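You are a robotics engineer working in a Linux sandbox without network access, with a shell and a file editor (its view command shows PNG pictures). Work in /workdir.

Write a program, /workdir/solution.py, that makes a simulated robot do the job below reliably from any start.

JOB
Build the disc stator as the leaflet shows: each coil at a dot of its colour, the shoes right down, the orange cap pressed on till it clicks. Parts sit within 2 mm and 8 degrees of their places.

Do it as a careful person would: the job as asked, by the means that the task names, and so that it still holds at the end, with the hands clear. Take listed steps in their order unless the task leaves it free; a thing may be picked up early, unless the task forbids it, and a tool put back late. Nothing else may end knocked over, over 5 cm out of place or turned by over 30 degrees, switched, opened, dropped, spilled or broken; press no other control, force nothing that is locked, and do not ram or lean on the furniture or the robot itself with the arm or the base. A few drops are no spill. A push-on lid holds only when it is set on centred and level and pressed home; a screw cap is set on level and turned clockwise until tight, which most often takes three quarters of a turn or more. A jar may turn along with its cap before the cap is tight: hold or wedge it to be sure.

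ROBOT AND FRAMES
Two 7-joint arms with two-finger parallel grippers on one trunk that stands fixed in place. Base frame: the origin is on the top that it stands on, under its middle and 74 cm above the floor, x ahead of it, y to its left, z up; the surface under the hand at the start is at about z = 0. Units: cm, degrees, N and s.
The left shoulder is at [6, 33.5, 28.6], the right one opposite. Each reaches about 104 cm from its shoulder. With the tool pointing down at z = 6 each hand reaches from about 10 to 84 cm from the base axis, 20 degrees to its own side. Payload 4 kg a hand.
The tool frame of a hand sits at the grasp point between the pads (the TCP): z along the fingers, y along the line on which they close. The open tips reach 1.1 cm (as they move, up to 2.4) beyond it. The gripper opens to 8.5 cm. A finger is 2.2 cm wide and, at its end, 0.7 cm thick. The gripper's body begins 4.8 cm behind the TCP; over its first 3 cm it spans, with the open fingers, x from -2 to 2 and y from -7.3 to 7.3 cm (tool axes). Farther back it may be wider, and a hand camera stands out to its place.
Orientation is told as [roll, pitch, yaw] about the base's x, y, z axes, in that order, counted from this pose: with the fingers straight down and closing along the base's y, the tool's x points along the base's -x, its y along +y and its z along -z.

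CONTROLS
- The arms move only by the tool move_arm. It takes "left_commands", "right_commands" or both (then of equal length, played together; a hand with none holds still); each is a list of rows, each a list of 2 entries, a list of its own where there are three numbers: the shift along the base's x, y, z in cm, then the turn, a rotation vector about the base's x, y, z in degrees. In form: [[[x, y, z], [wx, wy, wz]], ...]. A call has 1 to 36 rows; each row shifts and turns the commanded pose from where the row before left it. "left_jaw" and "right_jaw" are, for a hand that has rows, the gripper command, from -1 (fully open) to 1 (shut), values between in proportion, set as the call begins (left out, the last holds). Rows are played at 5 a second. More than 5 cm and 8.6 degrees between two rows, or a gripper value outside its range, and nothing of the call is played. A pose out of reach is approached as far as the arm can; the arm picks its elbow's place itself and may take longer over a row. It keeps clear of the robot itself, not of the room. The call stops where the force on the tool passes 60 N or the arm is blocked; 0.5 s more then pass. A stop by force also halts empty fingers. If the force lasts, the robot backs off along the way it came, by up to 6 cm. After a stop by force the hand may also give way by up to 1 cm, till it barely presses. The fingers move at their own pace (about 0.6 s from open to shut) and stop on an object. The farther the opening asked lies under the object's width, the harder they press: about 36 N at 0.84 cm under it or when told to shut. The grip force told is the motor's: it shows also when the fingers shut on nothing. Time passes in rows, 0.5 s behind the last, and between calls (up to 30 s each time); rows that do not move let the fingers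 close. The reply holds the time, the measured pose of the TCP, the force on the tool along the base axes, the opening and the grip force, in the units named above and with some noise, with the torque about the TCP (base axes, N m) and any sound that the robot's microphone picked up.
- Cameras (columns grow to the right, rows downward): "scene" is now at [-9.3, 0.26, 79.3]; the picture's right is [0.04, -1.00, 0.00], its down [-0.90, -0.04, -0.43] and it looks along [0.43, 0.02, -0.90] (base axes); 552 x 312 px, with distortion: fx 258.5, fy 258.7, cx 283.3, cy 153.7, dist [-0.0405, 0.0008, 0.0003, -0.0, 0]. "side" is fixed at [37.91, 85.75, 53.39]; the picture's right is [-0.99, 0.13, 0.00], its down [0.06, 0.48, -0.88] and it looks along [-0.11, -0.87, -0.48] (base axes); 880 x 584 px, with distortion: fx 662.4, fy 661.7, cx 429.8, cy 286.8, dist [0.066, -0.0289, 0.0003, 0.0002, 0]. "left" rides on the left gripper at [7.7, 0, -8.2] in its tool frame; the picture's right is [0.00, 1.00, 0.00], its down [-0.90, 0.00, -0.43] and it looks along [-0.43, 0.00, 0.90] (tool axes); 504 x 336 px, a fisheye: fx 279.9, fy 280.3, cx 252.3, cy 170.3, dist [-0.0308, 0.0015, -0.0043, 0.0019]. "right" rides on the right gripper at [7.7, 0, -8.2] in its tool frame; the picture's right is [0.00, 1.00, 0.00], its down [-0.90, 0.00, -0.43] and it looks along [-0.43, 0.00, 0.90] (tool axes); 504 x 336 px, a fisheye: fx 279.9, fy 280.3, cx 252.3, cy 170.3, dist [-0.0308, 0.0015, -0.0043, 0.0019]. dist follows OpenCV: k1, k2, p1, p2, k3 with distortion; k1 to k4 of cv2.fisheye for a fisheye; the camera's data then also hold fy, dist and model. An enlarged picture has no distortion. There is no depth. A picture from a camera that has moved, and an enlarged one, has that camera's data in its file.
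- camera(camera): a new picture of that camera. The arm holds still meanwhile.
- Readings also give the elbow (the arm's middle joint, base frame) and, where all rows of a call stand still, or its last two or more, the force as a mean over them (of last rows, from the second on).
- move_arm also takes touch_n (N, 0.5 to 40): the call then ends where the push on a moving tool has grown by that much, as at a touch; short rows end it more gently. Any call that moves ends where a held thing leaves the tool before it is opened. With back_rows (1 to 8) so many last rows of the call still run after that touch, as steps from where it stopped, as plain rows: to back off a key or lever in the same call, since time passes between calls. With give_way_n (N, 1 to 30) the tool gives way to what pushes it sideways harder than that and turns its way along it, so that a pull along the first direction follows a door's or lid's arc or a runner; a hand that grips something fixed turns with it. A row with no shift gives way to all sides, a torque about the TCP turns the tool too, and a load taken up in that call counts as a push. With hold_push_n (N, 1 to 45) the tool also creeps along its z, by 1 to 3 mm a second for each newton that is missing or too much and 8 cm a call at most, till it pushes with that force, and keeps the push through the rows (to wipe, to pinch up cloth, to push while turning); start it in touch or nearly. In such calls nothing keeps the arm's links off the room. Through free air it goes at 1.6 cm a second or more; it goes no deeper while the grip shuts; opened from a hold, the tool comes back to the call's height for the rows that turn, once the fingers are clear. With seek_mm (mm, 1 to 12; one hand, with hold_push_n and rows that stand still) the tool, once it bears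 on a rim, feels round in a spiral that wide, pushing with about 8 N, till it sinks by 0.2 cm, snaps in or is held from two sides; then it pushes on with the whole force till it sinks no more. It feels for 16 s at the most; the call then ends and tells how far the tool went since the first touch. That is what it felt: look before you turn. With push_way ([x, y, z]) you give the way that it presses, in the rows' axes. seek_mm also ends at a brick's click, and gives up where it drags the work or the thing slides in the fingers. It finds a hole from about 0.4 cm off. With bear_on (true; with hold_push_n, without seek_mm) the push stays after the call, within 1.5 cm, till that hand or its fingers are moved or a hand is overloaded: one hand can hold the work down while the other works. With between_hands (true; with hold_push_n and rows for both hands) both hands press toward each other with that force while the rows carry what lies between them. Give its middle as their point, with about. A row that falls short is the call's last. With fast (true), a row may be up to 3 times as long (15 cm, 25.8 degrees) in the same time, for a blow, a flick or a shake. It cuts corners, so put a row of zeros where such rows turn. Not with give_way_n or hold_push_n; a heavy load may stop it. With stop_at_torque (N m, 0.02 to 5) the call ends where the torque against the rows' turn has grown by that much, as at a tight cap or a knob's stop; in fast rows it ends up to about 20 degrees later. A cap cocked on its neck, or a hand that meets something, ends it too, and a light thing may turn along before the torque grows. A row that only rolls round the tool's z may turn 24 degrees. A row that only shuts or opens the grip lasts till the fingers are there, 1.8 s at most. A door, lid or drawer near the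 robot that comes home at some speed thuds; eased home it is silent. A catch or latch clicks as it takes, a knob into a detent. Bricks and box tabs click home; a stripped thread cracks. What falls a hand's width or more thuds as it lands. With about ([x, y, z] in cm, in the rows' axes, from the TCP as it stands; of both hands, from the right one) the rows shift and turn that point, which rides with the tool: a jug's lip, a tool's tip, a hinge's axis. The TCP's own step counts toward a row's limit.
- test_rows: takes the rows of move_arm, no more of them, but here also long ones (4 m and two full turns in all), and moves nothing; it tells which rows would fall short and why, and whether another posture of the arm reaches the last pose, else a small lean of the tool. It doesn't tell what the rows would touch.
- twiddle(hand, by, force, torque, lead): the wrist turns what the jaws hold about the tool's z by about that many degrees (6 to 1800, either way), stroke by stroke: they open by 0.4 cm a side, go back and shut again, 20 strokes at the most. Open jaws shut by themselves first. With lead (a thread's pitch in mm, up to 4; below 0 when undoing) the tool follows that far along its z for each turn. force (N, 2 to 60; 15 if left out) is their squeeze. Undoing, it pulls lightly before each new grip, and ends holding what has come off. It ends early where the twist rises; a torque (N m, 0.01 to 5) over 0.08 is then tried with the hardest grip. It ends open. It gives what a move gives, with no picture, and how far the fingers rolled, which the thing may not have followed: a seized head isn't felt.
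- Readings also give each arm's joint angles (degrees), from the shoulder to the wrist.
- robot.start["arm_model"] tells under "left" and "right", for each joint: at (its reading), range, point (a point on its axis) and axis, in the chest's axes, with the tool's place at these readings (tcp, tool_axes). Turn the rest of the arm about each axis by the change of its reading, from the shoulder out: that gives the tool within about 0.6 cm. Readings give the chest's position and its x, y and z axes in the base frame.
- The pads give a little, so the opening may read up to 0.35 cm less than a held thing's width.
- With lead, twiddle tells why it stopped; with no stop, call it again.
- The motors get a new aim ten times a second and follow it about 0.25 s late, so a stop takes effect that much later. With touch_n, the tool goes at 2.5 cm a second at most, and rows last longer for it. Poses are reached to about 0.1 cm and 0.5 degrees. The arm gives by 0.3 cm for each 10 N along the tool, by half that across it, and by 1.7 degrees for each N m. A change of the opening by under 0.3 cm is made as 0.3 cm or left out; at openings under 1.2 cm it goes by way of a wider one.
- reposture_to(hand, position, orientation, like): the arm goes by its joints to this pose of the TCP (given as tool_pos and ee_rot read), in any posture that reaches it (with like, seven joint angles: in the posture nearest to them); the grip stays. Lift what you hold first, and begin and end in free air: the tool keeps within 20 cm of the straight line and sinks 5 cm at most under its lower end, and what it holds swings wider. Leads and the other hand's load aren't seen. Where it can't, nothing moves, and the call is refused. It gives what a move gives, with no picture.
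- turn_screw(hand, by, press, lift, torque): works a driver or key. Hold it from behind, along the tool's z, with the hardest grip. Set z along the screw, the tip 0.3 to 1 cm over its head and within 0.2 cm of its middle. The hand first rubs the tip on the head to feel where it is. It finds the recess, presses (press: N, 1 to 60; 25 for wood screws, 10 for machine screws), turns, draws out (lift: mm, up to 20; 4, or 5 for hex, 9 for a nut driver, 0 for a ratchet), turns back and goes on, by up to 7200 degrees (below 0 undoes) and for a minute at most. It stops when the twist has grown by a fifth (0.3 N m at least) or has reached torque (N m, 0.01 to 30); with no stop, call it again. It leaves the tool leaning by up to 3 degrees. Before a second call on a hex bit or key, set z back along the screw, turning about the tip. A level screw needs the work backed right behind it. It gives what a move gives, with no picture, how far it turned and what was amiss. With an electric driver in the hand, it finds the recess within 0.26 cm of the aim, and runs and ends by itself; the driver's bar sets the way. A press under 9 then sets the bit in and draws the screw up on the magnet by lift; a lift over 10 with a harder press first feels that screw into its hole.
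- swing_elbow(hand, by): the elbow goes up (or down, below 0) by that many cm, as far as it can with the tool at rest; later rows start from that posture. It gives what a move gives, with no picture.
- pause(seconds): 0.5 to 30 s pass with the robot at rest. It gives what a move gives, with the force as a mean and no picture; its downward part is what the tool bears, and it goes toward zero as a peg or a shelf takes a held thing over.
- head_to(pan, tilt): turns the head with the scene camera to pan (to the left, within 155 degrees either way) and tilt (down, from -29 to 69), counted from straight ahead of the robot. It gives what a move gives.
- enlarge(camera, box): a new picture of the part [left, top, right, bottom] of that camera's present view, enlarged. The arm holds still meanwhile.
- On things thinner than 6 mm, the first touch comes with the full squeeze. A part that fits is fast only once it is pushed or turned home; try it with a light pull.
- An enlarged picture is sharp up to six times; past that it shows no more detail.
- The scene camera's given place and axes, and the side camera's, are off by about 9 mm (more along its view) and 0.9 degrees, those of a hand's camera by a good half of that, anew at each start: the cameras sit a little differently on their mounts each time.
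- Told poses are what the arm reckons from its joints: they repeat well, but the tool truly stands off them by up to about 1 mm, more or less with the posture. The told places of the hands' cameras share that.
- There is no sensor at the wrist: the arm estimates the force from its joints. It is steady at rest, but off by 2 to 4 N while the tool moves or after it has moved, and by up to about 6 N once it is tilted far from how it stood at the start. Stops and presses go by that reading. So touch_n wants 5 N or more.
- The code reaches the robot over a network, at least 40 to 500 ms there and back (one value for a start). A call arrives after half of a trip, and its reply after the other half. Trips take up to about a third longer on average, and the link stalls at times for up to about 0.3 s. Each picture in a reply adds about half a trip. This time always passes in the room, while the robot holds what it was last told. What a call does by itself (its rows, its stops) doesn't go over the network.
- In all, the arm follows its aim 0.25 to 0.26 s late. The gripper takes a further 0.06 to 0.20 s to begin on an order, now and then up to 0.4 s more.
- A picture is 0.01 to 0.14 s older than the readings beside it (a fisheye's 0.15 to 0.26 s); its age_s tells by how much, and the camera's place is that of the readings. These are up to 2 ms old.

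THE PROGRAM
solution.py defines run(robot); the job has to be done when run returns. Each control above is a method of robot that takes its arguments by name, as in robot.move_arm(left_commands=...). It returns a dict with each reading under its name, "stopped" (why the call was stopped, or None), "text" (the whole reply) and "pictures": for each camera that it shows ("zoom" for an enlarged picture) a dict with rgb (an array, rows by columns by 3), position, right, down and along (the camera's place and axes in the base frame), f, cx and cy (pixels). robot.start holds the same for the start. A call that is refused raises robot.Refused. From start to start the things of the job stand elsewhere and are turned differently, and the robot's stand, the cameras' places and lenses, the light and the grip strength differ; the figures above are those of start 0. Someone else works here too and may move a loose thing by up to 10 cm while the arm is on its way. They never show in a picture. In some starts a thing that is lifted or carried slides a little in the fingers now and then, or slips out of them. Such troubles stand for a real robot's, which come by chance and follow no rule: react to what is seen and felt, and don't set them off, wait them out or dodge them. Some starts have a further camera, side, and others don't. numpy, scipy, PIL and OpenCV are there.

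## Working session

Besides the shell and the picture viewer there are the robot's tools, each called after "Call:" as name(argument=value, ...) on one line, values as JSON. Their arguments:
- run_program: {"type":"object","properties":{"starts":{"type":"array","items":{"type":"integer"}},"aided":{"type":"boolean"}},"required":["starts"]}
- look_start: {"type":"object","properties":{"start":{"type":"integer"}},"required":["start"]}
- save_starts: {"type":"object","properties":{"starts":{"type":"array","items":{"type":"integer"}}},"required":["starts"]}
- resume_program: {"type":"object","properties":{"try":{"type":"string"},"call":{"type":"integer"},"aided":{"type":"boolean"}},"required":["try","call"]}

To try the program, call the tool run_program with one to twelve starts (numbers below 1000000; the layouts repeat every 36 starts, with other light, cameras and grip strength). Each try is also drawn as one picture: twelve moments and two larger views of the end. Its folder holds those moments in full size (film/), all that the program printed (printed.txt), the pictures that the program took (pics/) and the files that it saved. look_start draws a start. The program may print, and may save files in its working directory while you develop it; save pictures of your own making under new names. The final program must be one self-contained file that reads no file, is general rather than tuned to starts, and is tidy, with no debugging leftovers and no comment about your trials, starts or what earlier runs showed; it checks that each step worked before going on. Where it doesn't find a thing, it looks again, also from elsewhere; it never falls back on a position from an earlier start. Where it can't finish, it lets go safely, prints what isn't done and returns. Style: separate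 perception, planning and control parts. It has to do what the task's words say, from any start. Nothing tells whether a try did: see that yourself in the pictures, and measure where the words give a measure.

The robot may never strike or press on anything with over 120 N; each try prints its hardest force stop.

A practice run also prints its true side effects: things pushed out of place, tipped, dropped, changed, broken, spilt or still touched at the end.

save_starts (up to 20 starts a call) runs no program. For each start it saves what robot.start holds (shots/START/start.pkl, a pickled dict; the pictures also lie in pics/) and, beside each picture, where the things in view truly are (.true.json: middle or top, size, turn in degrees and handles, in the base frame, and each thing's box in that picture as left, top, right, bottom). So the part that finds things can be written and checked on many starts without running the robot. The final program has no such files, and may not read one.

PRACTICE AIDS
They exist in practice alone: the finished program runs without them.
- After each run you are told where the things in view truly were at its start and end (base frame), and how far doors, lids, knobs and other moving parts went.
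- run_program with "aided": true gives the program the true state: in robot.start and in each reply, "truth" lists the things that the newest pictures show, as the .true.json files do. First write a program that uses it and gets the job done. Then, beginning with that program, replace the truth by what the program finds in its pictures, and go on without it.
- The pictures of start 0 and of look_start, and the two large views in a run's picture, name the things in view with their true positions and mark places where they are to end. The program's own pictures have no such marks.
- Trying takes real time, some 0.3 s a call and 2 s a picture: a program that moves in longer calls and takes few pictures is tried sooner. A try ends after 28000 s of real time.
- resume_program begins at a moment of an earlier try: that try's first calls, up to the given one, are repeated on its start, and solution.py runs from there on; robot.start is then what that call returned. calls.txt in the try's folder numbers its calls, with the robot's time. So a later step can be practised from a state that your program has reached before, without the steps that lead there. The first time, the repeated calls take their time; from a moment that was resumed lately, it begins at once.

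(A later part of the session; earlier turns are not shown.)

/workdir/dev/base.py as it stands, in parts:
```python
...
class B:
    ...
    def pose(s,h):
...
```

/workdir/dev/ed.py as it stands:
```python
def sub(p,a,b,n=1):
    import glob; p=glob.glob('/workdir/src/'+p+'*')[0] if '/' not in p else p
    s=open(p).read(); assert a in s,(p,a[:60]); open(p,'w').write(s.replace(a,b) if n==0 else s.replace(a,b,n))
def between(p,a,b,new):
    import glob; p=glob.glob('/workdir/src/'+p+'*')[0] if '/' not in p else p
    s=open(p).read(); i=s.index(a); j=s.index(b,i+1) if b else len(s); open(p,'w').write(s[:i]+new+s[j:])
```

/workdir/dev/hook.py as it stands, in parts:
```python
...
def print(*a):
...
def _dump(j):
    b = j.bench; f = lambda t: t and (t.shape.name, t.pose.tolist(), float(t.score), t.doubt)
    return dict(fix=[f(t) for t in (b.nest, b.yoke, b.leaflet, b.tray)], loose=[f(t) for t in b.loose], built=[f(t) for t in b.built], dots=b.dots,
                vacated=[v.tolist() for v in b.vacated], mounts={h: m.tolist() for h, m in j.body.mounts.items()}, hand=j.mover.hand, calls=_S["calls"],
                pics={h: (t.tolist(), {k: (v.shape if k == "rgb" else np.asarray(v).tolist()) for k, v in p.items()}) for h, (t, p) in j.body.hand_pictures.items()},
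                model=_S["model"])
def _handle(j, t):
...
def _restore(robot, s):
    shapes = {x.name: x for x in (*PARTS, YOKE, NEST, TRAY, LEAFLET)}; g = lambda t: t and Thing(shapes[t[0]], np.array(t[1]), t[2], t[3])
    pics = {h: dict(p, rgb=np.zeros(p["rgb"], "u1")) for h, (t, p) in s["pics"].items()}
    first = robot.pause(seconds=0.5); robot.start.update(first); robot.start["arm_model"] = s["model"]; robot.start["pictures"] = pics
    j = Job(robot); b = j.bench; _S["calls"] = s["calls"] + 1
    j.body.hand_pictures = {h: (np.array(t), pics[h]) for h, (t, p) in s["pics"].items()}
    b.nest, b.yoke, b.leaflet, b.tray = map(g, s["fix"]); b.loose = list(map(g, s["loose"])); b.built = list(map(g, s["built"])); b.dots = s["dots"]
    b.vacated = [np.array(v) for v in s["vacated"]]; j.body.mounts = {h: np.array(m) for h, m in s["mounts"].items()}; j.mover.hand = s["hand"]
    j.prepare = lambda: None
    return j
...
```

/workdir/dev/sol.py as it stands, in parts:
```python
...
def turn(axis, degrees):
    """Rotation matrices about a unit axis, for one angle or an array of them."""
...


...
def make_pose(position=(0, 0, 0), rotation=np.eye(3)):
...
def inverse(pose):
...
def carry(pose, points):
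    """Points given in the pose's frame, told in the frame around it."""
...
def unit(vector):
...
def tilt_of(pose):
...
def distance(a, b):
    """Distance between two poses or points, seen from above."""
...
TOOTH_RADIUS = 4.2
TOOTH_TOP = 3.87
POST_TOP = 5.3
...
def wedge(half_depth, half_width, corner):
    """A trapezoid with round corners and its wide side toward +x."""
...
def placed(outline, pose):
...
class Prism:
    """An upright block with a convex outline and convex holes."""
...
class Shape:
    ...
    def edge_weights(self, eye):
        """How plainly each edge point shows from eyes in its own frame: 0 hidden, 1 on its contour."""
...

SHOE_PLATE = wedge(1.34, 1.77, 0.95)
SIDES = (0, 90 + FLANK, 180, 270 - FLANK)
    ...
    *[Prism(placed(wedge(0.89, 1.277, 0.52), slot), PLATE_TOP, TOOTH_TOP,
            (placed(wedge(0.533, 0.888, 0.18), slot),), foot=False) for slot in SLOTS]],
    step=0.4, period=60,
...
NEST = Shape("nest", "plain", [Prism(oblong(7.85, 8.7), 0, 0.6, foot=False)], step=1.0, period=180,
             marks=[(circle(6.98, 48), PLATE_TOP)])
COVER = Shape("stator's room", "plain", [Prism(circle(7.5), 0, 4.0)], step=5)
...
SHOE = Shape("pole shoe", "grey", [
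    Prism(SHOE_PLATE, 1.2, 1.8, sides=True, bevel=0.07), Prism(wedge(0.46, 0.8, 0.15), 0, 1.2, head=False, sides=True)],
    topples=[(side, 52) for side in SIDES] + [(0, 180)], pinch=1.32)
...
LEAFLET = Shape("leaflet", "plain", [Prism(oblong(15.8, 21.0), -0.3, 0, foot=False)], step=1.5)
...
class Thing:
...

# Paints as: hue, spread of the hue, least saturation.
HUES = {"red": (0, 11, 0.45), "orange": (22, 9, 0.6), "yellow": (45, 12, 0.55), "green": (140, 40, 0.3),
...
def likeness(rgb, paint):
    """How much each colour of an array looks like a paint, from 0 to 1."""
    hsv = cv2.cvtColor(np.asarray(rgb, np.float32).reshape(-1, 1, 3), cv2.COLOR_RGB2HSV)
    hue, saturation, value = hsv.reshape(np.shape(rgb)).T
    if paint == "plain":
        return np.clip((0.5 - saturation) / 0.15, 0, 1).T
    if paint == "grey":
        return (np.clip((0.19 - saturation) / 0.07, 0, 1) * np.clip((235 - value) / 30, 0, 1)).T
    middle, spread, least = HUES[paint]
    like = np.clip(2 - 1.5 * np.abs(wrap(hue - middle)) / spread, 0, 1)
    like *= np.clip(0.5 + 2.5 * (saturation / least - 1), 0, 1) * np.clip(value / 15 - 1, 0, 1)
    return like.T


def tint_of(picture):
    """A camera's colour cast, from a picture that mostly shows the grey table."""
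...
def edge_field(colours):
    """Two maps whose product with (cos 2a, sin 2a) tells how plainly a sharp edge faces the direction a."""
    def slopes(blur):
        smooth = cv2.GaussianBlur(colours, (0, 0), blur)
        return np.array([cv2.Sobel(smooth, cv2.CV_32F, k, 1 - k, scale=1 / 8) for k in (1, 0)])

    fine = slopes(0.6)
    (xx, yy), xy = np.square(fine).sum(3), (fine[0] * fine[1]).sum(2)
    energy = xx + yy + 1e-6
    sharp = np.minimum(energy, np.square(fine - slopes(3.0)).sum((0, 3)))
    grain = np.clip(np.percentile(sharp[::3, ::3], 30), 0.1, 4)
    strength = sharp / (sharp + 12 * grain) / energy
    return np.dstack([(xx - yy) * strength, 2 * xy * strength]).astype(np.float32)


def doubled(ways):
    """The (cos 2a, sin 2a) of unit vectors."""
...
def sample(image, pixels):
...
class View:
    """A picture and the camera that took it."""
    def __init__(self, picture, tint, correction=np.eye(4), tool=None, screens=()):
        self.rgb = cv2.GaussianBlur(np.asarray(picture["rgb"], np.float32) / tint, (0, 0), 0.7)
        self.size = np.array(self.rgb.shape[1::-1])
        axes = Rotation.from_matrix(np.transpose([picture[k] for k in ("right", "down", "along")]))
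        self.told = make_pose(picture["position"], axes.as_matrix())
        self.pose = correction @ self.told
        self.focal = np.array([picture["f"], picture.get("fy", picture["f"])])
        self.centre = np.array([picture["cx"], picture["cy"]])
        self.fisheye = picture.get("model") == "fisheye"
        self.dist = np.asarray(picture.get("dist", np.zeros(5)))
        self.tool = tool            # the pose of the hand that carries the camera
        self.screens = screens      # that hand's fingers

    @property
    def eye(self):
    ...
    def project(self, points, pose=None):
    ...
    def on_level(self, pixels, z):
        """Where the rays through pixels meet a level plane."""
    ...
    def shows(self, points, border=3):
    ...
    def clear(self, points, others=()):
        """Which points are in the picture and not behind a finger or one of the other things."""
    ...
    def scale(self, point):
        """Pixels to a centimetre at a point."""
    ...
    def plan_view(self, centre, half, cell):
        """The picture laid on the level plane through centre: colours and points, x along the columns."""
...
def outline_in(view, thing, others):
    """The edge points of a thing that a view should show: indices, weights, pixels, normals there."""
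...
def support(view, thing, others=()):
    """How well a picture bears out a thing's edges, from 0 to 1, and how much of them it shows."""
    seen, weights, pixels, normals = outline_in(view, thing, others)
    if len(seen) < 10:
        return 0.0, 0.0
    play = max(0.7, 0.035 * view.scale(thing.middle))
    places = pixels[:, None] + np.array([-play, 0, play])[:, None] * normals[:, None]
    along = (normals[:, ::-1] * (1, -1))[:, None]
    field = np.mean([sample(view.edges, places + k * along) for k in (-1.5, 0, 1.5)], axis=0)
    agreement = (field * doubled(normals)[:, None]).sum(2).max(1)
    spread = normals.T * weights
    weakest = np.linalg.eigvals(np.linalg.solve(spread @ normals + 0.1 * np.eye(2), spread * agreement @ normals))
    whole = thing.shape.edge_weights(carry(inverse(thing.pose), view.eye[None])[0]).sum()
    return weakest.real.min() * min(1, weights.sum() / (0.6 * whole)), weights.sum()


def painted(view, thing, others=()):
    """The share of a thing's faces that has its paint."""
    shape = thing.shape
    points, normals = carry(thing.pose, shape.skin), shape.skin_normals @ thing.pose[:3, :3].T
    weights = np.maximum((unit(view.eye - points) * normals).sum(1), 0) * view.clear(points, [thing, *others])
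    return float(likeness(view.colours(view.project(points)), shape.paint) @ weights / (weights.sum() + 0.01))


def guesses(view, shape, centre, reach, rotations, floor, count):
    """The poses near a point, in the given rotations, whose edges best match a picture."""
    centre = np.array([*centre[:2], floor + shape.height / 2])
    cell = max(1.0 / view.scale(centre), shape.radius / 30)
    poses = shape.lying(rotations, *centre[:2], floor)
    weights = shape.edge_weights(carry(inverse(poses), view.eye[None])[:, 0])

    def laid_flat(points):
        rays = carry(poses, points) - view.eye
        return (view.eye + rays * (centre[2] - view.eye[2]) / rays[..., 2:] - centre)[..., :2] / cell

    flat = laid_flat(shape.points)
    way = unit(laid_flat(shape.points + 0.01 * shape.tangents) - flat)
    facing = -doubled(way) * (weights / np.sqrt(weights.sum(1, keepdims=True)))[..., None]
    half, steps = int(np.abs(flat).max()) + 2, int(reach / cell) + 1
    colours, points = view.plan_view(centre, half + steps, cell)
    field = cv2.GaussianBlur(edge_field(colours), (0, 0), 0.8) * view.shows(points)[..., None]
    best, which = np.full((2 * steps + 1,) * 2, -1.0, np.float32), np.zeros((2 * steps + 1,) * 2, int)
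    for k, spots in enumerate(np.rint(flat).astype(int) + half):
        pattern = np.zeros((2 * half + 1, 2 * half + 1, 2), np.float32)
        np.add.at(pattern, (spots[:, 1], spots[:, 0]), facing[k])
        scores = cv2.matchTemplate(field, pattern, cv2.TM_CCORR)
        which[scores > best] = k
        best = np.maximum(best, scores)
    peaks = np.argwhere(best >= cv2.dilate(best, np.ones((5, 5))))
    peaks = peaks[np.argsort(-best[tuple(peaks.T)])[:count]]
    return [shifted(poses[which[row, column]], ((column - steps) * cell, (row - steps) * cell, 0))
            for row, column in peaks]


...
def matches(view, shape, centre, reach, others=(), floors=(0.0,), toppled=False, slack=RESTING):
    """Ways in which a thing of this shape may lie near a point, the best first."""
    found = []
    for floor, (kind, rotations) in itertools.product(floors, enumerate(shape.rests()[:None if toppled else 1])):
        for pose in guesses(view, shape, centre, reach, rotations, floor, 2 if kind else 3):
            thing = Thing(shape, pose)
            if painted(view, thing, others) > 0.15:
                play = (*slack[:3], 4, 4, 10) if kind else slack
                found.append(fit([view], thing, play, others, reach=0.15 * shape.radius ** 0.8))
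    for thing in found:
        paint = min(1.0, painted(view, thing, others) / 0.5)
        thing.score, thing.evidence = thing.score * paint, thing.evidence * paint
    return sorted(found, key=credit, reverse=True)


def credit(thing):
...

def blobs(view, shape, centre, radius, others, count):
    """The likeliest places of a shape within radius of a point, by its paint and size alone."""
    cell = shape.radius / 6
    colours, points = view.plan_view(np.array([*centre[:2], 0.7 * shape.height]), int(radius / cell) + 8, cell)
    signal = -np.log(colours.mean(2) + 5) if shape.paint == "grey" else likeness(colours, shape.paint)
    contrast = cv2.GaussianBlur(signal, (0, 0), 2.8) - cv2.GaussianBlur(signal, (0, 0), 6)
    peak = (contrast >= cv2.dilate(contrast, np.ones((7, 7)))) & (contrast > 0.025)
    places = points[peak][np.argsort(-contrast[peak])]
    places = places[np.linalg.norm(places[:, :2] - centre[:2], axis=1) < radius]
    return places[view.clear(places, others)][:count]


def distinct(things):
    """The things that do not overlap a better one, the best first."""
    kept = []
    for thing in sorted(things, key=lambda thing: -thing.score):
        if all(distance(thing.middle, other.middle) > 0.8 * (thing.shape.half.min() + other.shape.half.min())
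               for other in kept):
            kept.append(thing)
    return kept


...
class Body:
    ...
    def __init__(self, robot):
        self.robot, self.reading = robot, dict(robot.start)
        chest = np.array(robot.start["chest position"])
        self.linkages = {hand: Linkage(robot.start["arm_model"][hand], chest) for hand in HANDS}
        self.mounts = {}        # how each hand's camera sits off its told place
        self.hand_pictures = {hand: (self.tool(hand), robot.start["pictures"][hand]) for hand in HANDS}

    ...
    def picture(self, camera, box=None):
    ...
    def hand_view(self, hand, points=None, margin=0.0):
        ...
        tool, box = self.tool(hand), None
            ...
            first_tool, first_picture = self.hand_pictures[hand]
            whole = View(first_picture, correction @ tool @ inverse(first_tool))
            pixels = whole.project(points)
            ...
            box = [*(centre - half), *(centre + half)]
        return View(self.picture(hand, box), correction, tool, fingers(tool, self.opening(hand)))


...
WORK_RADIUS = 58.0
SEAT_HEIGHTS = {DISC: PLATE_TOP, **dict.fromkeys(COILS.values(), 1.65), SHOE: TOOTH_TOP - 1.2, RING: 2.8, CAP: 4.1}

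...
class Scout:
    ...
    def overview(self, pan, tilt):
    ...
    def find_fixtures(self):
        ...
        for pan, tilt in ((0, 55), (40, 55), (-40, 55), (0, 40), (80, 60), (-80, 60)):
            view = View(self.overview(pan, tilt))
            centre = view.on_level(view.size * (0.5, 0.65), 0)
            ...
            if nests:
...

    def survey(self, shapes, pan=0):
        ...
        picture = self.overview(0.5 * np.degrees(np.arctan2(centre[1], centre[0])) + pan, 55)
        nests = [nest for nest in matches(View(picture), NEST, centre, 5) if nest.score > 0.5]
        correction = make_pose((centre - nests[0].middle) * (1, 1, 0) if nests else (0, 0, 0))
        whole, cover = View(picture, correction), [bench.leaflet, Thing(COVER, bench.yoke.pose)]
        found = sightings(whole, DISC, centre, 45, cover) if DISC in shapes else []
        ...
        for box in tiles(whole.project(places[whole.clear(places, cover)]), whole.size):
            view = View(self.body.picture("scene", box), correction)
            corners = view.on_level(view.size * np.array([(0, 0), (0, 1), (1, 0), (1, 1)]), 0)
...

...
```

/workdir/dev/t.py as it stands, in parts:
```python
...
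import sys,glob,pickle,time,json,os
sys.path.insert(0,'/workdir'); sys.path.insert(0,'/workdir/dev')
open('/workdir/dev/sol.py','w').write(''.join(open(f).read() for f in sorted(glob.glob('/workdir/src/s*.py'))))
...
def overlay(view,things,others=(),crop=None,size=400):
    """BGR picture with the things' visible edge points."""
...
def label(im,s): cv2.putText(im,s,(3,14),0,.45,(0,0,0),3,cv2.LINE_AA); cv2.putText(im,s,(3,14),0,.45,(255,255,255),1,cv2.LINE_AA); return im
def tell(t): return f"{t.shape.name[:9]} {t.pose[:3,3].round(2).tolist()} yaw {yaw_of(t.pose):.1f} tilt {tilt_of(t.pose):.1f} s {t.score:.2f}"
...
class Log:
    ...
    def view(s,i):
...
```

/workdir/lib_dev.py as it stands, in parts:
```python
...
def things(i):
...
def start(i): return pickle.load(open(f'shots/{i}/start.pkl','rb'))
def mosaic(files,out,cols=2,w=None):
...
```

```bash
cd /workdir && cat > /tmp/e.py <<'E'
import sys; sys.path.insert(0,'/workdir/dev')
from ed import *
between('s2','        self.rgb = cv2.GaussianBlur(np.asarray(picture','        self.fisheye','''        axes = Rotation.from_matrix(np.transpose([picture[k] for k in ("right", "down", "along")]))
        self.told = make_pose(picture["position"], axes.as_matrix())
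        self.pose = correction @ self.told
        rgb = np.asarray(picture["rgb"], np.float32) / tint
        shrink = min(1.0, FINEST * (self.eye[2] - 2) / max(-self.pose[2, 2], 0.5) / picture["f"])
        self.size = np.rint(np.array(rgb.shape[1::-1]) * shrink).astype(int)
        self.rgb = cv2.GaussianBlur(cv2.resize(rgb, self.size, interpolation=cv2.INTER_AREA), (0, 0), 0.7)
        shrink = self.size / rgb.shape[1::-1]
        self.focal = shrink * (picture["f"], picture.get("fy", picture["f"]))
        self.centre = shrink * (picture["cx"] + 0.5, picture["cy"] + 0.5) - 0.5
''')
sub('s2','''# Paints as''','''FINEST = 27.0       # pixels to a centimetre; finer pictures are shrunk, which evens out their grain
# Paints as''')
sub('s1','SHOE_PLATE = wedge(1.34, 1.77, 0.95)','SHOE_PLATE = wedge(1.33, 1.76, 0.92)')
sub('s1','Prism(SHOE_PLATE, 1.2, 1.8, sides=True, bevel=0.07), Prism(wedge(0.46, 0.8, 0.15), 0, 1.2, head=False, sides=True)],','Prism(SHOE_PLATE, 1.1, 1.8, sides=True, bevel=0.035), Prism(wedge(0.47, 0.82, 0.03), 0, 1.1, sides=True)],')
sub('s1','TOOTH_TOP = 3.87','TOOTH_TOP = 3.9')
sub('s1','(placed(wedge(0.533, 0.888, 0.18), slot),), foot=False)','(placed(wedge(0.533, 0.888, 0.18), slot),), foot=False, bevel=0.03)')
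sub('s6','1.65), SHOE: TOOTH_TOP - 1.2','1.7), SHOE: 2.8')
sub('s5','''        self.hand_pictures = {''','''        self.tints = {camera: tint_of(picture) for camera, picture in robot.start["pictures"].items()}
        self.hand_pictures = {''')
sub('s5','View(first_picture, correction','View(first_picture, self.tints[hand], correction')
sub('s5','View(self.picture(hand, box), correction','View(self.picture(hand, box), self.tints[hand], correction')
sub('s7','View(self.overview(pan, tilt))','View(self.overview(pan, tilt), self.body.tints["scene"])')
sub('s7','''        nests = [nest for nest in matches(View(picture), NEST''','''        tint = self.body.tints["scene"]
        nests = [nest for nest in matches(View(picture, tint), NEST''')
sub('s7','View(picture, correction), [','View(picture, tint, correction), [')
sub('s7','View(self.body.picture("scene", box), correction)','View(self.body.picture("scene", box), tint, correction)')
sub('/workdir/dev/hook.py','model=_S["model"])','model=_S["model"], tints={k: v.tolist() for k, v in j.body.tints.items()})')
sub('/workdir/dev/hook.py','    j.prepare = lambda: None','    j.body.tints = {k: np.array(v, "f4") for k, v in s["tints"].items()}\n    j.prepare = lambda: None')
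E
python /tmp/e.py; cat > /tmp/a.py <<'E'
import sys; sys.path.insert(0,'/workdir/dev')
from t import *
L=Log('012'); ims=[]
for i,c in ((286,(40,18)),(288,(40,18)),(391,(40,18)),(419,(42.9,14.8)),(421,(42.9,14.8)),(261,(35.3,28.7)),(267,(35.3,28.7)),(220,0),(223,0)):
    v=L.view(i); tr=[t for t in L.views[i]['truth'] if t['name']=='pole shoe']
    p=v.on_level(v.size/2,1); t=min(tr,key=lambda t:distance(t['centre'],p)); t0=time.time()
    f=matches(v,SHOE,np.array(t['centre'])+(.5,.4,0),2.5,(),(0.4,) if not c else (0,),True)
    print(i,t['yaw'],t['tilt'],'|',tell(f[0]),[(round(float(x.score),2),round(float(credit(x)),1),int(tilt_of(x.pose))) for x in f[:4]])
E
python /tmp/a.py
```

```text
286 -60.0 0 | pole shoe [39.99, 18.05, -0.05] yaw -59.9 tilt 0.1 s 0.61 [(0.61, 4.0, 0), (0.54, 3.8, 43), (0.41, 2.9, 48), (0.4, 2.8, 179)]
288 -60.0 0 | pole shoe [40.25, 18.12, 0.01] yaw -60.6 tilt 0.2 s 0.43 [(0.43, 3.1, 0), (0.32, 2.6, 178), (0.37, 2.4, 50), (0.37, 2.4, 51)]
391 -60.0 0 | pole shoe [39.92, 17.91, -0.04] yaw -57.4 tilt 0.3 s 0.65 [(0.65, 4.7, 0), (0.45, 3.6, 178), (0.48, 3.4, 0), (0.43, 3.1, 46)]
419 137.0 180 | pole shoe [42.81, 14.86, 1.74] yaw 137.0 tilt 177.6 s 0.60 [(0.6, 4.6, 177), (0.44, 2.9, 0), (0.37, 2.7, 49), (0.38, 2.6, 50)]
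421 137.0 180 | pole shoe [42.84, 14.94, 1.86] yaw 137.3 tilt 178.7 s 0.55 [(0.55, 4.3, 178), (0.34, 2.6, 179), (0.27, 2.1, 0), (0.29, 1.8, 52)]
261 -11.0 52 | pole shoe [35.79, 28.65, 0.41] yaw -11.4 tilt 53.4 s 0.48 [(0.48, 3.4, 53), (0.3, 2.2, 53), (0.27, 1.7, 0), (0.19, 1.4, 52)]
267 -11.0 52 | pole shoe [35.84, 28.65, 0.35] yaw -10.5 tilt 49.9 s 0.92 [(0.92, 5.9, 49), (0.57, 4.4, 0), (0.42, 2.7, 51), (0.33, 2.6, 179)]
220 0.0 0 | pole shoe [30.56, 35.12, 0.52] yaw 0.1 tilt 0.3 s 0.80 [(0.8, 5.2, 0), (0.57, 4.0, 46), (0.44, 3.1, 47), (0.4, 2.7, 49)]
223 0.0 0 | pole shoe [30.53, 35.11, 0.46] yaw 0.9 tilt 0.5 s 0.73 [(0.73, 5.2, 0), (0.68, 4.5, 51), (0.45, 2.9, 50), (0.32, 2.6, 178)]
```

```bash
cd /workdir && cat > /tmp/e.py <<'E'
import sys; sys.path.insert(0,'/workdir/dev')
from ed import *
between('s3','def blobs(','def distinct','''def blobs(view, shape, centre, radius, others, count):
    """The likeliest places of a shape within radius of a point: patches of its paint, or of edges that run round."""
    cell = max(shape.radius / 18, 0.8 / view.scale(centre))
    blur = 0.5 * shape.radius / cell
    colours, points = view.plan_view(np.array([*centre[:2], 0.7 * shape.height]), int(radius / cell + 3 * blur), cell)
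    signal = likeness(colours, shape.paint) * view.shows(points)
    if shape.paint == "grey":
        field = edge_field(colours) * signal[..., None]
        contrast = cv2.GaussianBlur(np.linalg.norm(field, axis=2), (0, 0), blur)
        contrast -= np.linalg.norm(cv2.GaussianBlur(field, (0, 0), blur), axis=2)
        contrast = 3 * (contrast - np.median(contrast[signal > 0.5] if signal.max() > 0.5 else 0))
    else:
        contrast = cv2.GaussianBlur(signal, (0, 0), blur) - cv2.GaussianBlur(signal, (0, 0), 2.2 * blur)
    peak = (contrast >= cv2.dilate(contrast, np.ones((int(2 * blur) | 1,) * 2))) & (contrast > 0.025)
    places = points[peak][np.argsort(-contrast[peak])]
    places = places[np.linalg.norm(places[:, :2] - centre[:2], axis=1) < radius]
    return places[view.clear(places, others)][:count]


''')
E
python /tmp/e.py; cat > /tmp/a.py <<'E'
import sys; sys.path.insert(0,'/workdir/dev')
from t import *
ims=[]
for run in ('011','012'):
  L=Log(run); n=0
  for i,e in L.views.items():
    if not ({'scan','survey'}&set(e['by'][-2:])): continue
    v=L.view(i)
    if v.focal[0]<270: continue
    n+=1
    if n>(16 if run=='011' else 26): break
    D=dict(e['things']); cover=[Thing(LEAFLET,D['leaflet']),Thing(COVER,D['yoke'])]
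    c=v.on_level(v.size/2,0); t0=time.time()
    B=blobs(v,SHOE,c,22,cover,12); t1=time.time()-t0
    tr=[np.array(t['centre']) for t in e['truth'] if t['name']=='pole shoe' and distance(t['centre'],D['yoke'])>7 and v.clear(np.array([t['centre']]),cover)[0]]
    rank=[(int(np.argmin([distance(b,t) for b in B])),round(min(distance(b,t) for b in B),1)) if len(B) else None for t in tr]
    F=[matches(v,SHOE,b,1.2,cover,toppled=True)[:1] for b in B]; F=sum(F,[])
    tp=[round(float(max([f.score for f in F if distance(f.middle,t)<1.8],default=0)),2) for t in tr]
    fp=sorted([f for f in F if all(distance(f.middle,t)>2.5 for t in tr)],key=lambda f:-f.score)
    print(run,i,e['by'][-2][:4],len(B),rank,'TP',tp,'FP',[round(float(f.score),2) for f in fp[:3]],'%.1f %.1f'%(t1,time.time()-t0))
    for f in fp[:2]:
        if f.score>.3: ims.append(label(overlay(v,[f],crop=True,size=200),'%d %.2f'%(i,f.score)))
if ims: mosaic(ims[:32],'/tmp/m.png',8)
E
python /tmp/a.py
```

```text
011 2 prep 12 [] TP [] FP [0.39, 0.26, 0.21] 0.1 5.0
011 3 prep 12 [(7, 2.7), (10, 1.2), (5, 6.0), (0, 1.2), (10, 6.3), (9, 6.6)] TP [0.17, 0.76, 0.0, 0.24, 0.0, 0.0] FP [0.7, 0.47, 0.41] 0.1 5.2
011 4 prep 12 [(4, 1.2)] TP [0.23] FP [0.36, 0.32, 0.32] 0.1 5.7
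011 5 prep 12 [] TP [] FP [0.65, 0.54, 0.52] 0.1 5.3
011 6 prep 12 [(1, 10.8), (9, 6.2), (9, 9.1)] TP [0.0, 0.0, 0.0] FP [0.66, 0.54, 0.52] 0.1 5.4
011 7 prep 12 [] TP [] FP [0.45, 0.42, 0.41] 0.1 5.5
011 8 prep 12 [] TP [] FP [0.51, 0.38, 0.36] 0.1 5.2
011 9 prep 12 [] TP [] FP [0.43, 0.34, 0.26] 0.1 5.6
011 10 prep 12 [] TP [] FP [0.32, 0.26, 0.25] 0.1 4.8
011 87 scan 12 [] TP [] FP [0.4, 0.39, 0.35] 0.1 6.8
012 49 <lam 12 [] TP [] FP [0.37, 0.3, 0.3] 0.1 5.2
012 50 <lam 12 [(2, 3.4), (8, 1.5), (5, 5.0), (1, 3.6), (8, 7.0), (3, 6.0)] TP [0.19, 0.76, 0.0, 0.0, 0.0, 0.0] FP [0.21, 0.16, 0.15] 0.1 5.4
012 51 <lam 12 [(6, 3.6)] TP [0.0] FP [0.35, 0.29, 0.25] 0.1 5.4
012 52 <lam 12 [] TP [] FP [0.51, 0.5, 0.49] 0.1 5.1
012 53 <lam 12 [(5, 10.4), (5, 5.0), (4, 11.1), (4, 6.0)] TP [0.0, 0.0, 0.0, 0.0] FP [0.52, 0.49, 0.45] 0.1 5.1
012 54 <lam 12 [] TP [] FP [0.44, 0.44, 0.36] 0.1 5.3
012 55 <lam 12 [] TP [] FP [0.52, 0.32, 0.31] 0.1 5.2
012 56 <lam 12 [] TP [] FP [0.52, 0.42, 0.38] 0.1 5.3
012 57 <lam 12 [] TP [] FP [0.47, 0.4, 0.3] 0.1 5.4
012 71 scan 12 [] TP [] FP [0.35, 0.32, 0.3] 0.1 7.0
012 85 scan 12 [] TP [] FP [0.5, 0.38, 0.28] 0.1 6.6
012 242 scan 12 [] TP [] FP [0.5, 0.46, 0.41] 0.1 7.3
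012 248 scan 12 [(5, 2.0), (4, 1.2)] TP [0.42, 0.45] FP [0.5, 0.4, 0.17] 0.1 6.8
012 408 scan 12 [(0, 1.4)] TP [0.76] FP [0.58, 0.38, 0.36] 0.1 6.8
```

View /tmp/m.png

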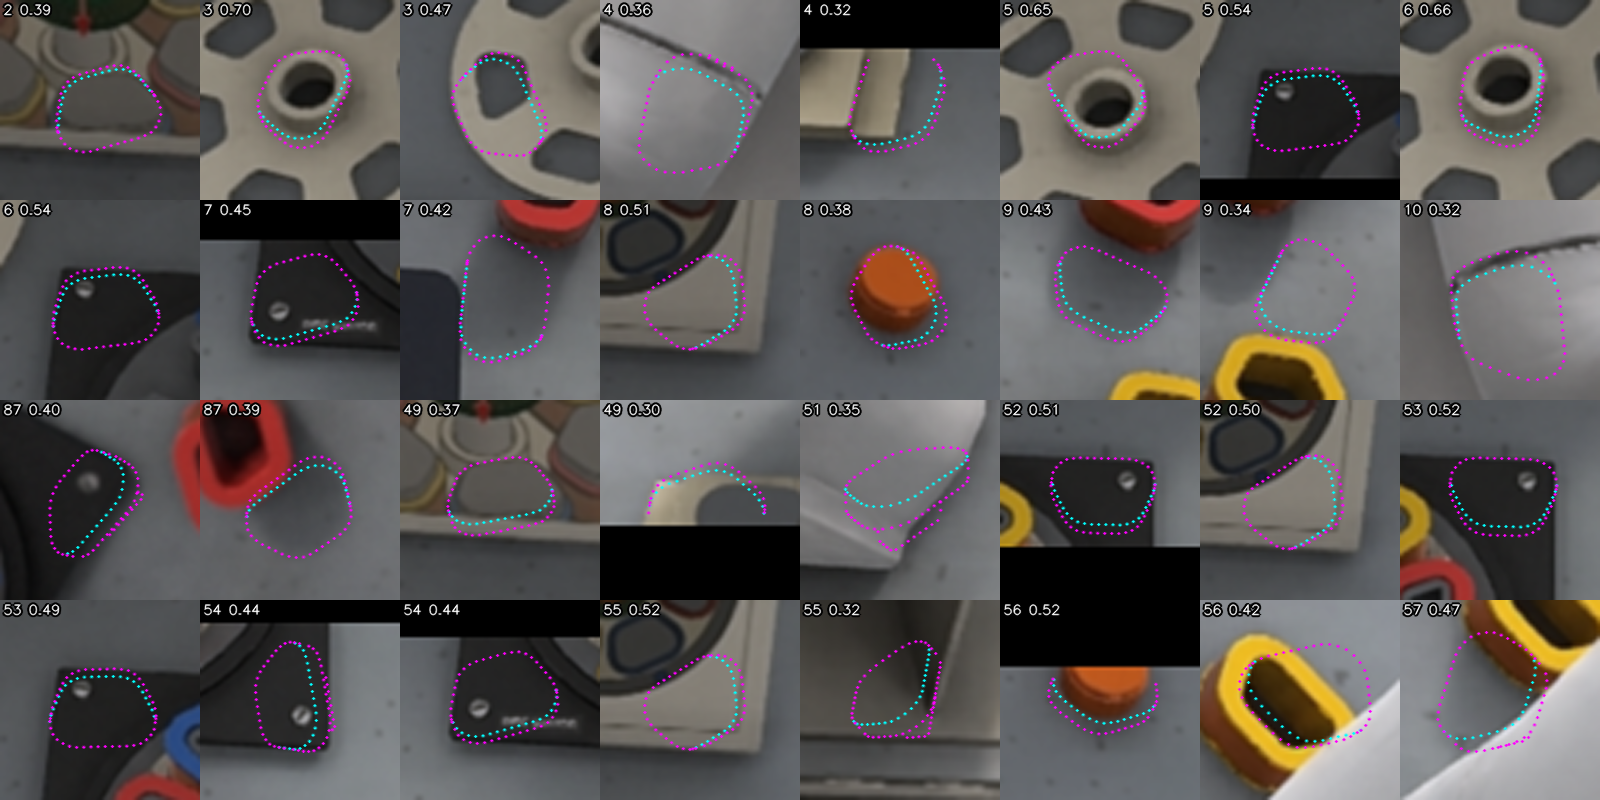

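```bash
cd /workdir && cat > /tmp/e.py <<'E'
import sys; sys.path.insert(0,'/workdir/dev')
from ed import *
between('s3','def blobs(','def distinct','''def enclosure(field, near, far):
    """How well each pixel is enclosed by edges that face it from between two distances."""
    logs = []
    for way in turn(Z, np.arange(0, 360, 30))[:, :2, 0]:
        ray = np.zeros((2 * int(far) + 3,) * 2, np.uint8)
        cv2.line(ray, *(np.rint(int(far) + 1 + length * way).astype(int) for length in (near, far)), 1)
        facing = cv2.dilate(field @ doubled(way).astype(np.float32), ray)
        logs.append(np.log(np.clip(facing, 0.04, 0.5)))
    return np.exp(np.mean(logs, axis=0))


def blobs(view, shape, centre, radius, others, count):
    """The likeliest places of a shape within radius of a point: patches of its paint, with edges all round."""
    cell = max(shape.radius / 18, 0.8 / view.scale(centre))
    size = shape.radius / cell
    colours, points = view.plan_view(np.array([*centre[:2], 0.7 * shape.height]), int(radius / cell + 1.5 * size), cell)
    paint = likeness(colours, shape.paint) * view.shows(points)
    if shape.paint == "grey":
        field = cv2.GaussianBlur(edge_field(colours), (0, 0), 1.0)
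        contrast = enclosure(field, 0.4 * size, size) * cv2.GaussianBlur(paint, (0, 0), 0.25 * size) ** 2
        contrast = cv2.GaussianBlur(contrast, (0, 0), 0.12 * size) - 0.12
    else:
        contrast = cv2.GaussianBlur(paint, (0, 0), 0.5 * size) - cv2.GaussianBlur(paint, (0, 0), 1.1 * size)
    peak = (contrast >= cv2.dilate(contrast, np.ones((int(1.4 * size) | 1,) * 2))) & (contrast > 0.025)
    places = points[peak][np.argsort(-contrast[peak])]
    places = places[np.linalg.norm(places[:, :2] - centre[:2], axis=1) < radius]
    return places[view.clear(places, others)][:count]


''')
between('s2','    spread = normals.T * weights','def painted','''    bearings = unit(pixels - view.project(thing.middle))
    sectors = np.maximum(turn(Z, np.arange(0, 360, 30))[:, :2, 0] @ bearings.T, 0) ** 6 * weights + 1e-9
    levels = np.maximum(sectors @ agreement / sectors.sum(1), 0)
    score = 1 / np.average(1 / (levels + 0.15), weights=sectors.sum(1)) - 0.15
    whole = thing.shape.edge_weights(carry(inverse(thing.pose), view.eye[None])[0]).sum()
    return score * min(1, weights.sum() / (0.6 * whole)), weights.sum()


''')
sub('s2','''    """How well a picture bears out a thing's edges, from 0 to 1, and how much of them it shows."""''','''    """How well a picture bears out a thing's edges all round, from 0 to 1, and how much of them it shows."""''')
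sub('s2','sharp + 12 * grain','sharp + 9 * grain')
sub('s3','''        paint = min(1.0, painted(view, thing, others) / 0.5)
''','''        paint = min(1.0, painted(view, thing, others) / (0.85 if shape.paint == "grey" else 0.5)) ** 2
''')
E
python /tmp/e.py; python /tmp/a.py
```

```text
011 2 prep 12 [] TP [] FP [0.46, 0.42, 0.36] 0.1 5.4
011 3 prep 12 [(0, 0.8), (2, 0.6), (1, 0.6), (8, 1.5), (3, 0.7), (4, 0.5)] TP [0.88, 0.88, 0.86, 0.28, 0.89, 0.89] FP [0.51, 0.5, 0.49] 0.1 5.1
011 4 prep 12 [(0, 1.5)] TP [0.38] FP [0.41, 0.33, 0.31] 0.1 5.5
011 5 prep 12 [] TP [] FP [0.59, 0.57, 0.55] 0.1 5.5
011 6 prep 12 [(0, 6.1), (0, 0.6), (1, 0.6)] TP [0.0, 0.88, 0.89] FP [0.6, 0.59, 0.54] 0.1 5.4
011 7 prep 12 [] TP [] FP [0.4, 0.39, 0.36] 0.1 5.6
011 8 prep 12 [] TP [] FP [0.72, 0.59, 0.55] 0.1 5.0
011 9 prep 12 [] TP [] FP [0.46, 0.36, 0.35] 0.1 5.4
011 10 prep 12 [] TP [] FP [0.32, 0.3, 0.29] 0.1 5.6
011 87 scan 12 [] TP [] FP [0.48, 0.36, 0.34] 0.1 6.6
012 49 <lam 12 [] TP [] FP [0.69, 0.48, 0.47] 0.1 5.4
012 50 <lam 12 [(0, 0.9), (2, 0.7), (1, 0.6), (10, 2.1), (3, 0.9), (4, 0.7)] TP [0.89, 0.87, 0.86, 0.0, 0.88, 0.88] FP [0.34, 0.27, 0.26] 0.1 5.3
012 51 <lam 12 [(7, 2.8)] TP [0.0] FP [0.38, 0.3, 0.28] 0.1 5.5
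012 52 <lam 12 [] TP [] FP [0.6, 0.57, 0.56] 0.1 5.5
012 53 <lam 12 [(0, 5.9), (0, 0.7), (1, 5.7), (1, 0.7)] TP [0.0, 0.88, 0.0, 0.88] FP [0.5, 0.45, 0.41] 0.1 5.6
012 54 <lam 12 [] TP [] FP [0.38, 0.34, 0.32] 0.1 5.4
012 55 <lam 12 [] TP [] FP [0.72, 0.6, 0.57] 0.1 5.6
012 56 <lam 12 [] TP [] FP [0.25, 0.24, 0.23] 0.1 5.5
012 57 <lam 12 [] TP [] FP [0.35, 0.32, 0.3] 0.1 5.8
012 71 scan 12 [] TP [] FP [0.39, 0.36, 0.32] 0.1 6.7
012 85 scan 12 [] TP [] FP [0.55, 0.37, 0.35] 0.1 6.7
012 242 scan 12 [] TP [] FP [0.41, 0.38, 0.38] 0.1 7.0
012 248 scan 12 [(0, 0.5), (1, 0.4)] TP [0.66, 0.61] FP [0.48, 0.44, 0.27] 0.1 7.0
012 408 scan 12 [(0, 0.1)] TP [0.81] FP [0.66, 0.48, 0.37] 0.1 6.7
```

View /tmp/m.png

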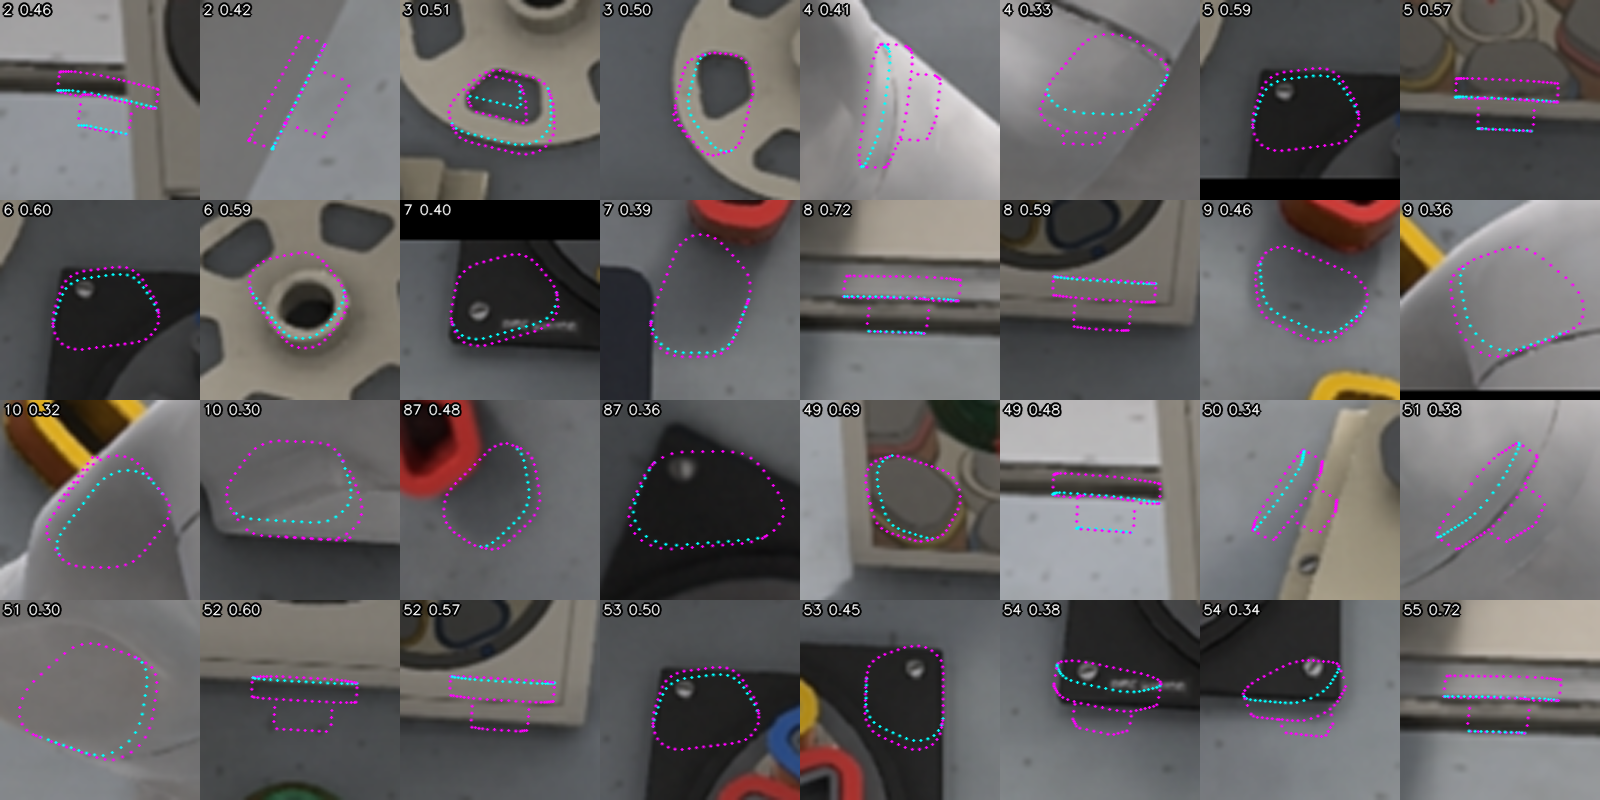

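```bash
cd /workdir && cat > /tmp/e.py <<'E'
import sys; sys.path.insert(0,'/workdir/dev')
from ed import *
between('s2','    bearings = unit(pixels','    whole = thing','''    ways = turn(Z, np.arange(0, 360, 30))[:, :2, 0]
    by_side = np.maximum(ways @ unit(pixels - view.project(thing.middle)).T, 0) ** 6
    score = 1.0
    for sectors in (by_side * weights + 1e-9, (ways @ normals.T) ** 6 * weights + 1e-9):
        levels = np.maximum(sectors @ agreement / sectors.sum(1), 0)
        score = min(score, 1 / np.average(1 / (levels + 0.15), weights=np.sqrt(sectors.sum(1))) - 0.15)
''')
sub('s2','np.clip((235 - value) / 30, 0, 1)).T','np.interp(value, (28, 46, 190, 230), (0, 1, 1, 0))).T')
sub('s2','''def guesses(''','''def smoothness(view, thing):
    """How free a thing's picture is of edges that are not its own, from 0 to 1."""
    pixels = outline_in(view, thing, ())[2]
    if len(pixels) < 10:
        return 0.0
    centre = view.project(thing.middle)
    inside = np.concatenate([centre + share * (pixels - centre) for share in (0.2, 0.4, 0.6, 0.8)])
    apart = np.linalg.norm(inside[:, None] - pixels, axis=2).min(1) > 2 + 0.15 * view.scale(thing.middle)
    strength = np.linalg.norm(sample(view.edges, inside), axis=1)
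    return float(1 - np.square(strength) @ apart / (apart.sum() + 10))


def guesses(''')
sub('s3','''        paint = min(1.0, painted(view, thing, others) / (0.85 if shape.paint == "grey" else 0.5)) ** 2
''','''        paint = min(1.0, painted(view, thing, others) / (0.85 if shape.paint == "grey" else 0.5)) ** 2
        if shape.paint == "grey":
            paint *= smoothness(view, thing) ** 2
''')
E
python /tmp/e.py; python /tmp/a.py
```

```text
011 2 prep 12 [] TP [] FP [0.29, 0.24, 0.24] 0.1 5.5
011 3 prep 12 [(0, 0.8), (2, 0.6), (1, 0.6), (8, 1.5), (3, 0.7), (4, 0.5)] TP [0.85, 0.85, 0.84, 0.27, 0.84, 0.87] FP [0.27, 0.27, 0.25] 0.1 5.3
011 4 prep 12 [(0, 1.5)] TP [0.3] FP [0.24, 0.22, 0.19] 0.1 5.4
011 5 prep 12 [] TP [] FP [0.48, 0.45, 0.42] 0.1 5.5
011 6 prep 12 [(0, 6.1), (0, 0.6), (1, 0.6)] TP [0.0, 0.86, 0.86] FP [0.32, 0.3, 0.26] 0.1 5.5
011 7 prep 12 [] TP [] FP [0.32, 0.24, 0.22] 0.1 5.5
011 8 prep 12 [] TP [] FP [0.35, 0.24, 0.23] 0.1 5.1
011 9 prep 12 [] TP [] FP [0.29, 0.29, 0.25] 0.1 5.2
011 10 prep 12 [] TP [] FP [0.25, 0.24, 0.23] 0.1 5.2
011 87 scan 12 [] TP [] FP [0.39, 0.26, 0.24] 0.1 6.9
012 49 <lam 12 [] TP [] FP [0.51, 0.32, 0.3] 0.1 5.6
012 50 <lam 12 [(0, 0.9), (2, 0.7), (1, 0.6), (5, 3.0), (3, 0.9), (4, 0.7)] TP [0.85, 0.83, 0.83, 0.0, 0.83, 0.84] FP [0.23, 0.2, 0.19] 0.1 5.3
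012 51 <lam 12 [(5, 2.9)] TP [0.0] FP [0.34, 0.26, 0.22] 0.1 5.9
012 52 <lam 12 [] TP [] FP [0.47, 0.37, 0.35] 0.1 5.5
012 53 <lam 12 [(0, 5.9), (0, 0.7), (1, 5.7), (1, 0.7)] TP [0.0, 0.85, 0.0, 0.83] FP [0.2, 0.18, 0.15] 0.1 6.0
012 54 <lam 12 [] TP [] FP [0.25, 0.21, 0.21] 0.1 6.0
012 55 <lam 12 [] TP [] FP [0.43, 0.28, 0.19] 0.1 5.7
012 56 <lam 12 [] TP [] FP [0.21, 0.2, 0.2] 0.1 5.5
012 57 <lam 12 [] TP [] FP [0.27, 0.23, 0.21] 0.1 5.8
012 71 scan 12 [] TP [] FP [0.28, 0.26, 0.17] 0.1 7.4
012 85 scan 12 [] TP [] FP [0.32, 0.17, 0.17] 0.1 7.2
012 242 scan 12 [] TP [] FP [0.19, 0.17, 0.16] 0.1 7.1
012 248 scan 12 [(0, 0.5), (1, 0.4)] TP [0.7, 0.59] FP [0.22, 0.21, 0.17] 0.1 7.3
012 408 scan 12 [(0, 0.1)] TP [0.55] FP [0.62, 0.31, 0.25] 0.1 7.4
```

View /tmp/m.png

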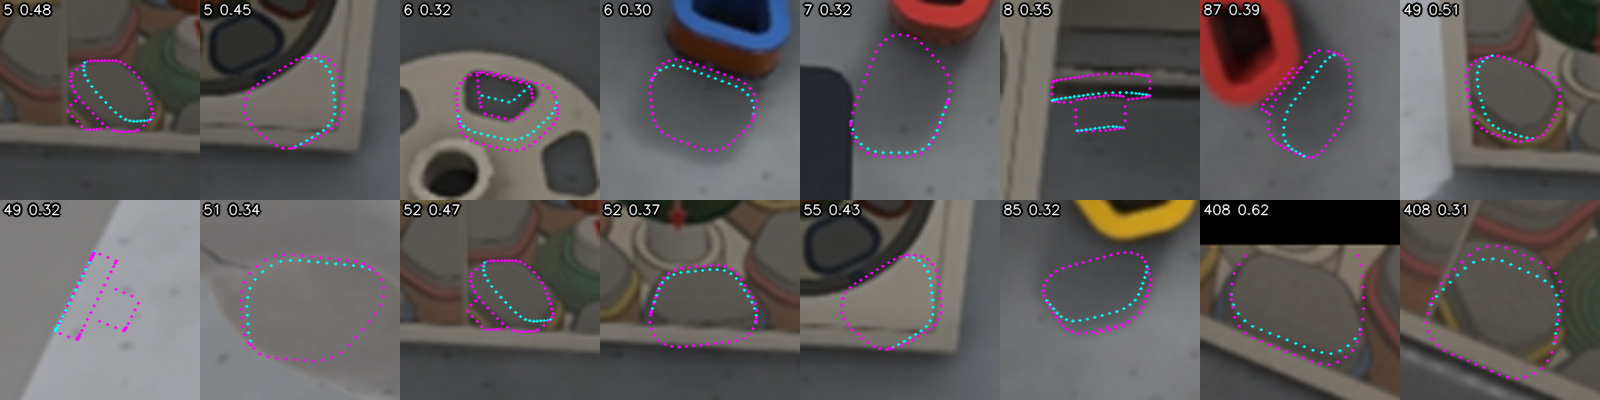

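```bash
cd /workdir && cat > /tmp/c.py <<'E'
import sys; sys.path.insert(0,'/workdir/dev')
from t import *
ims=[]
for run,i in (('011',1),('011',5),('012',49),('012',408),('011',3),('012',286)):
    L=Log(run); e=L.views[i]; D=dict(e['things']); v=L.view(i)
    T=[Thing(LEAFLET,D['leaflet'])]
    ims.append(overlay(v,T,size=600)[:400])
print(D['leaflet'][:3,3],[t for t in things(0) if t['name']=='leaflet'])
mosaic(ims,'/tmp/m.png',3)
E
python /tmp/c.py
```

```text
[58.61  4.95 13.12] [{'name': 'leaflet', 'centre': [59.3, 5.1, 13.3], 'size': [42.0, 19.3, 26.5], 'yaw': -91.0, 'tilt': 0, 'foot_top_z': [0.0, 26.5], 'box': [48, 119, 283, 461]}]
```

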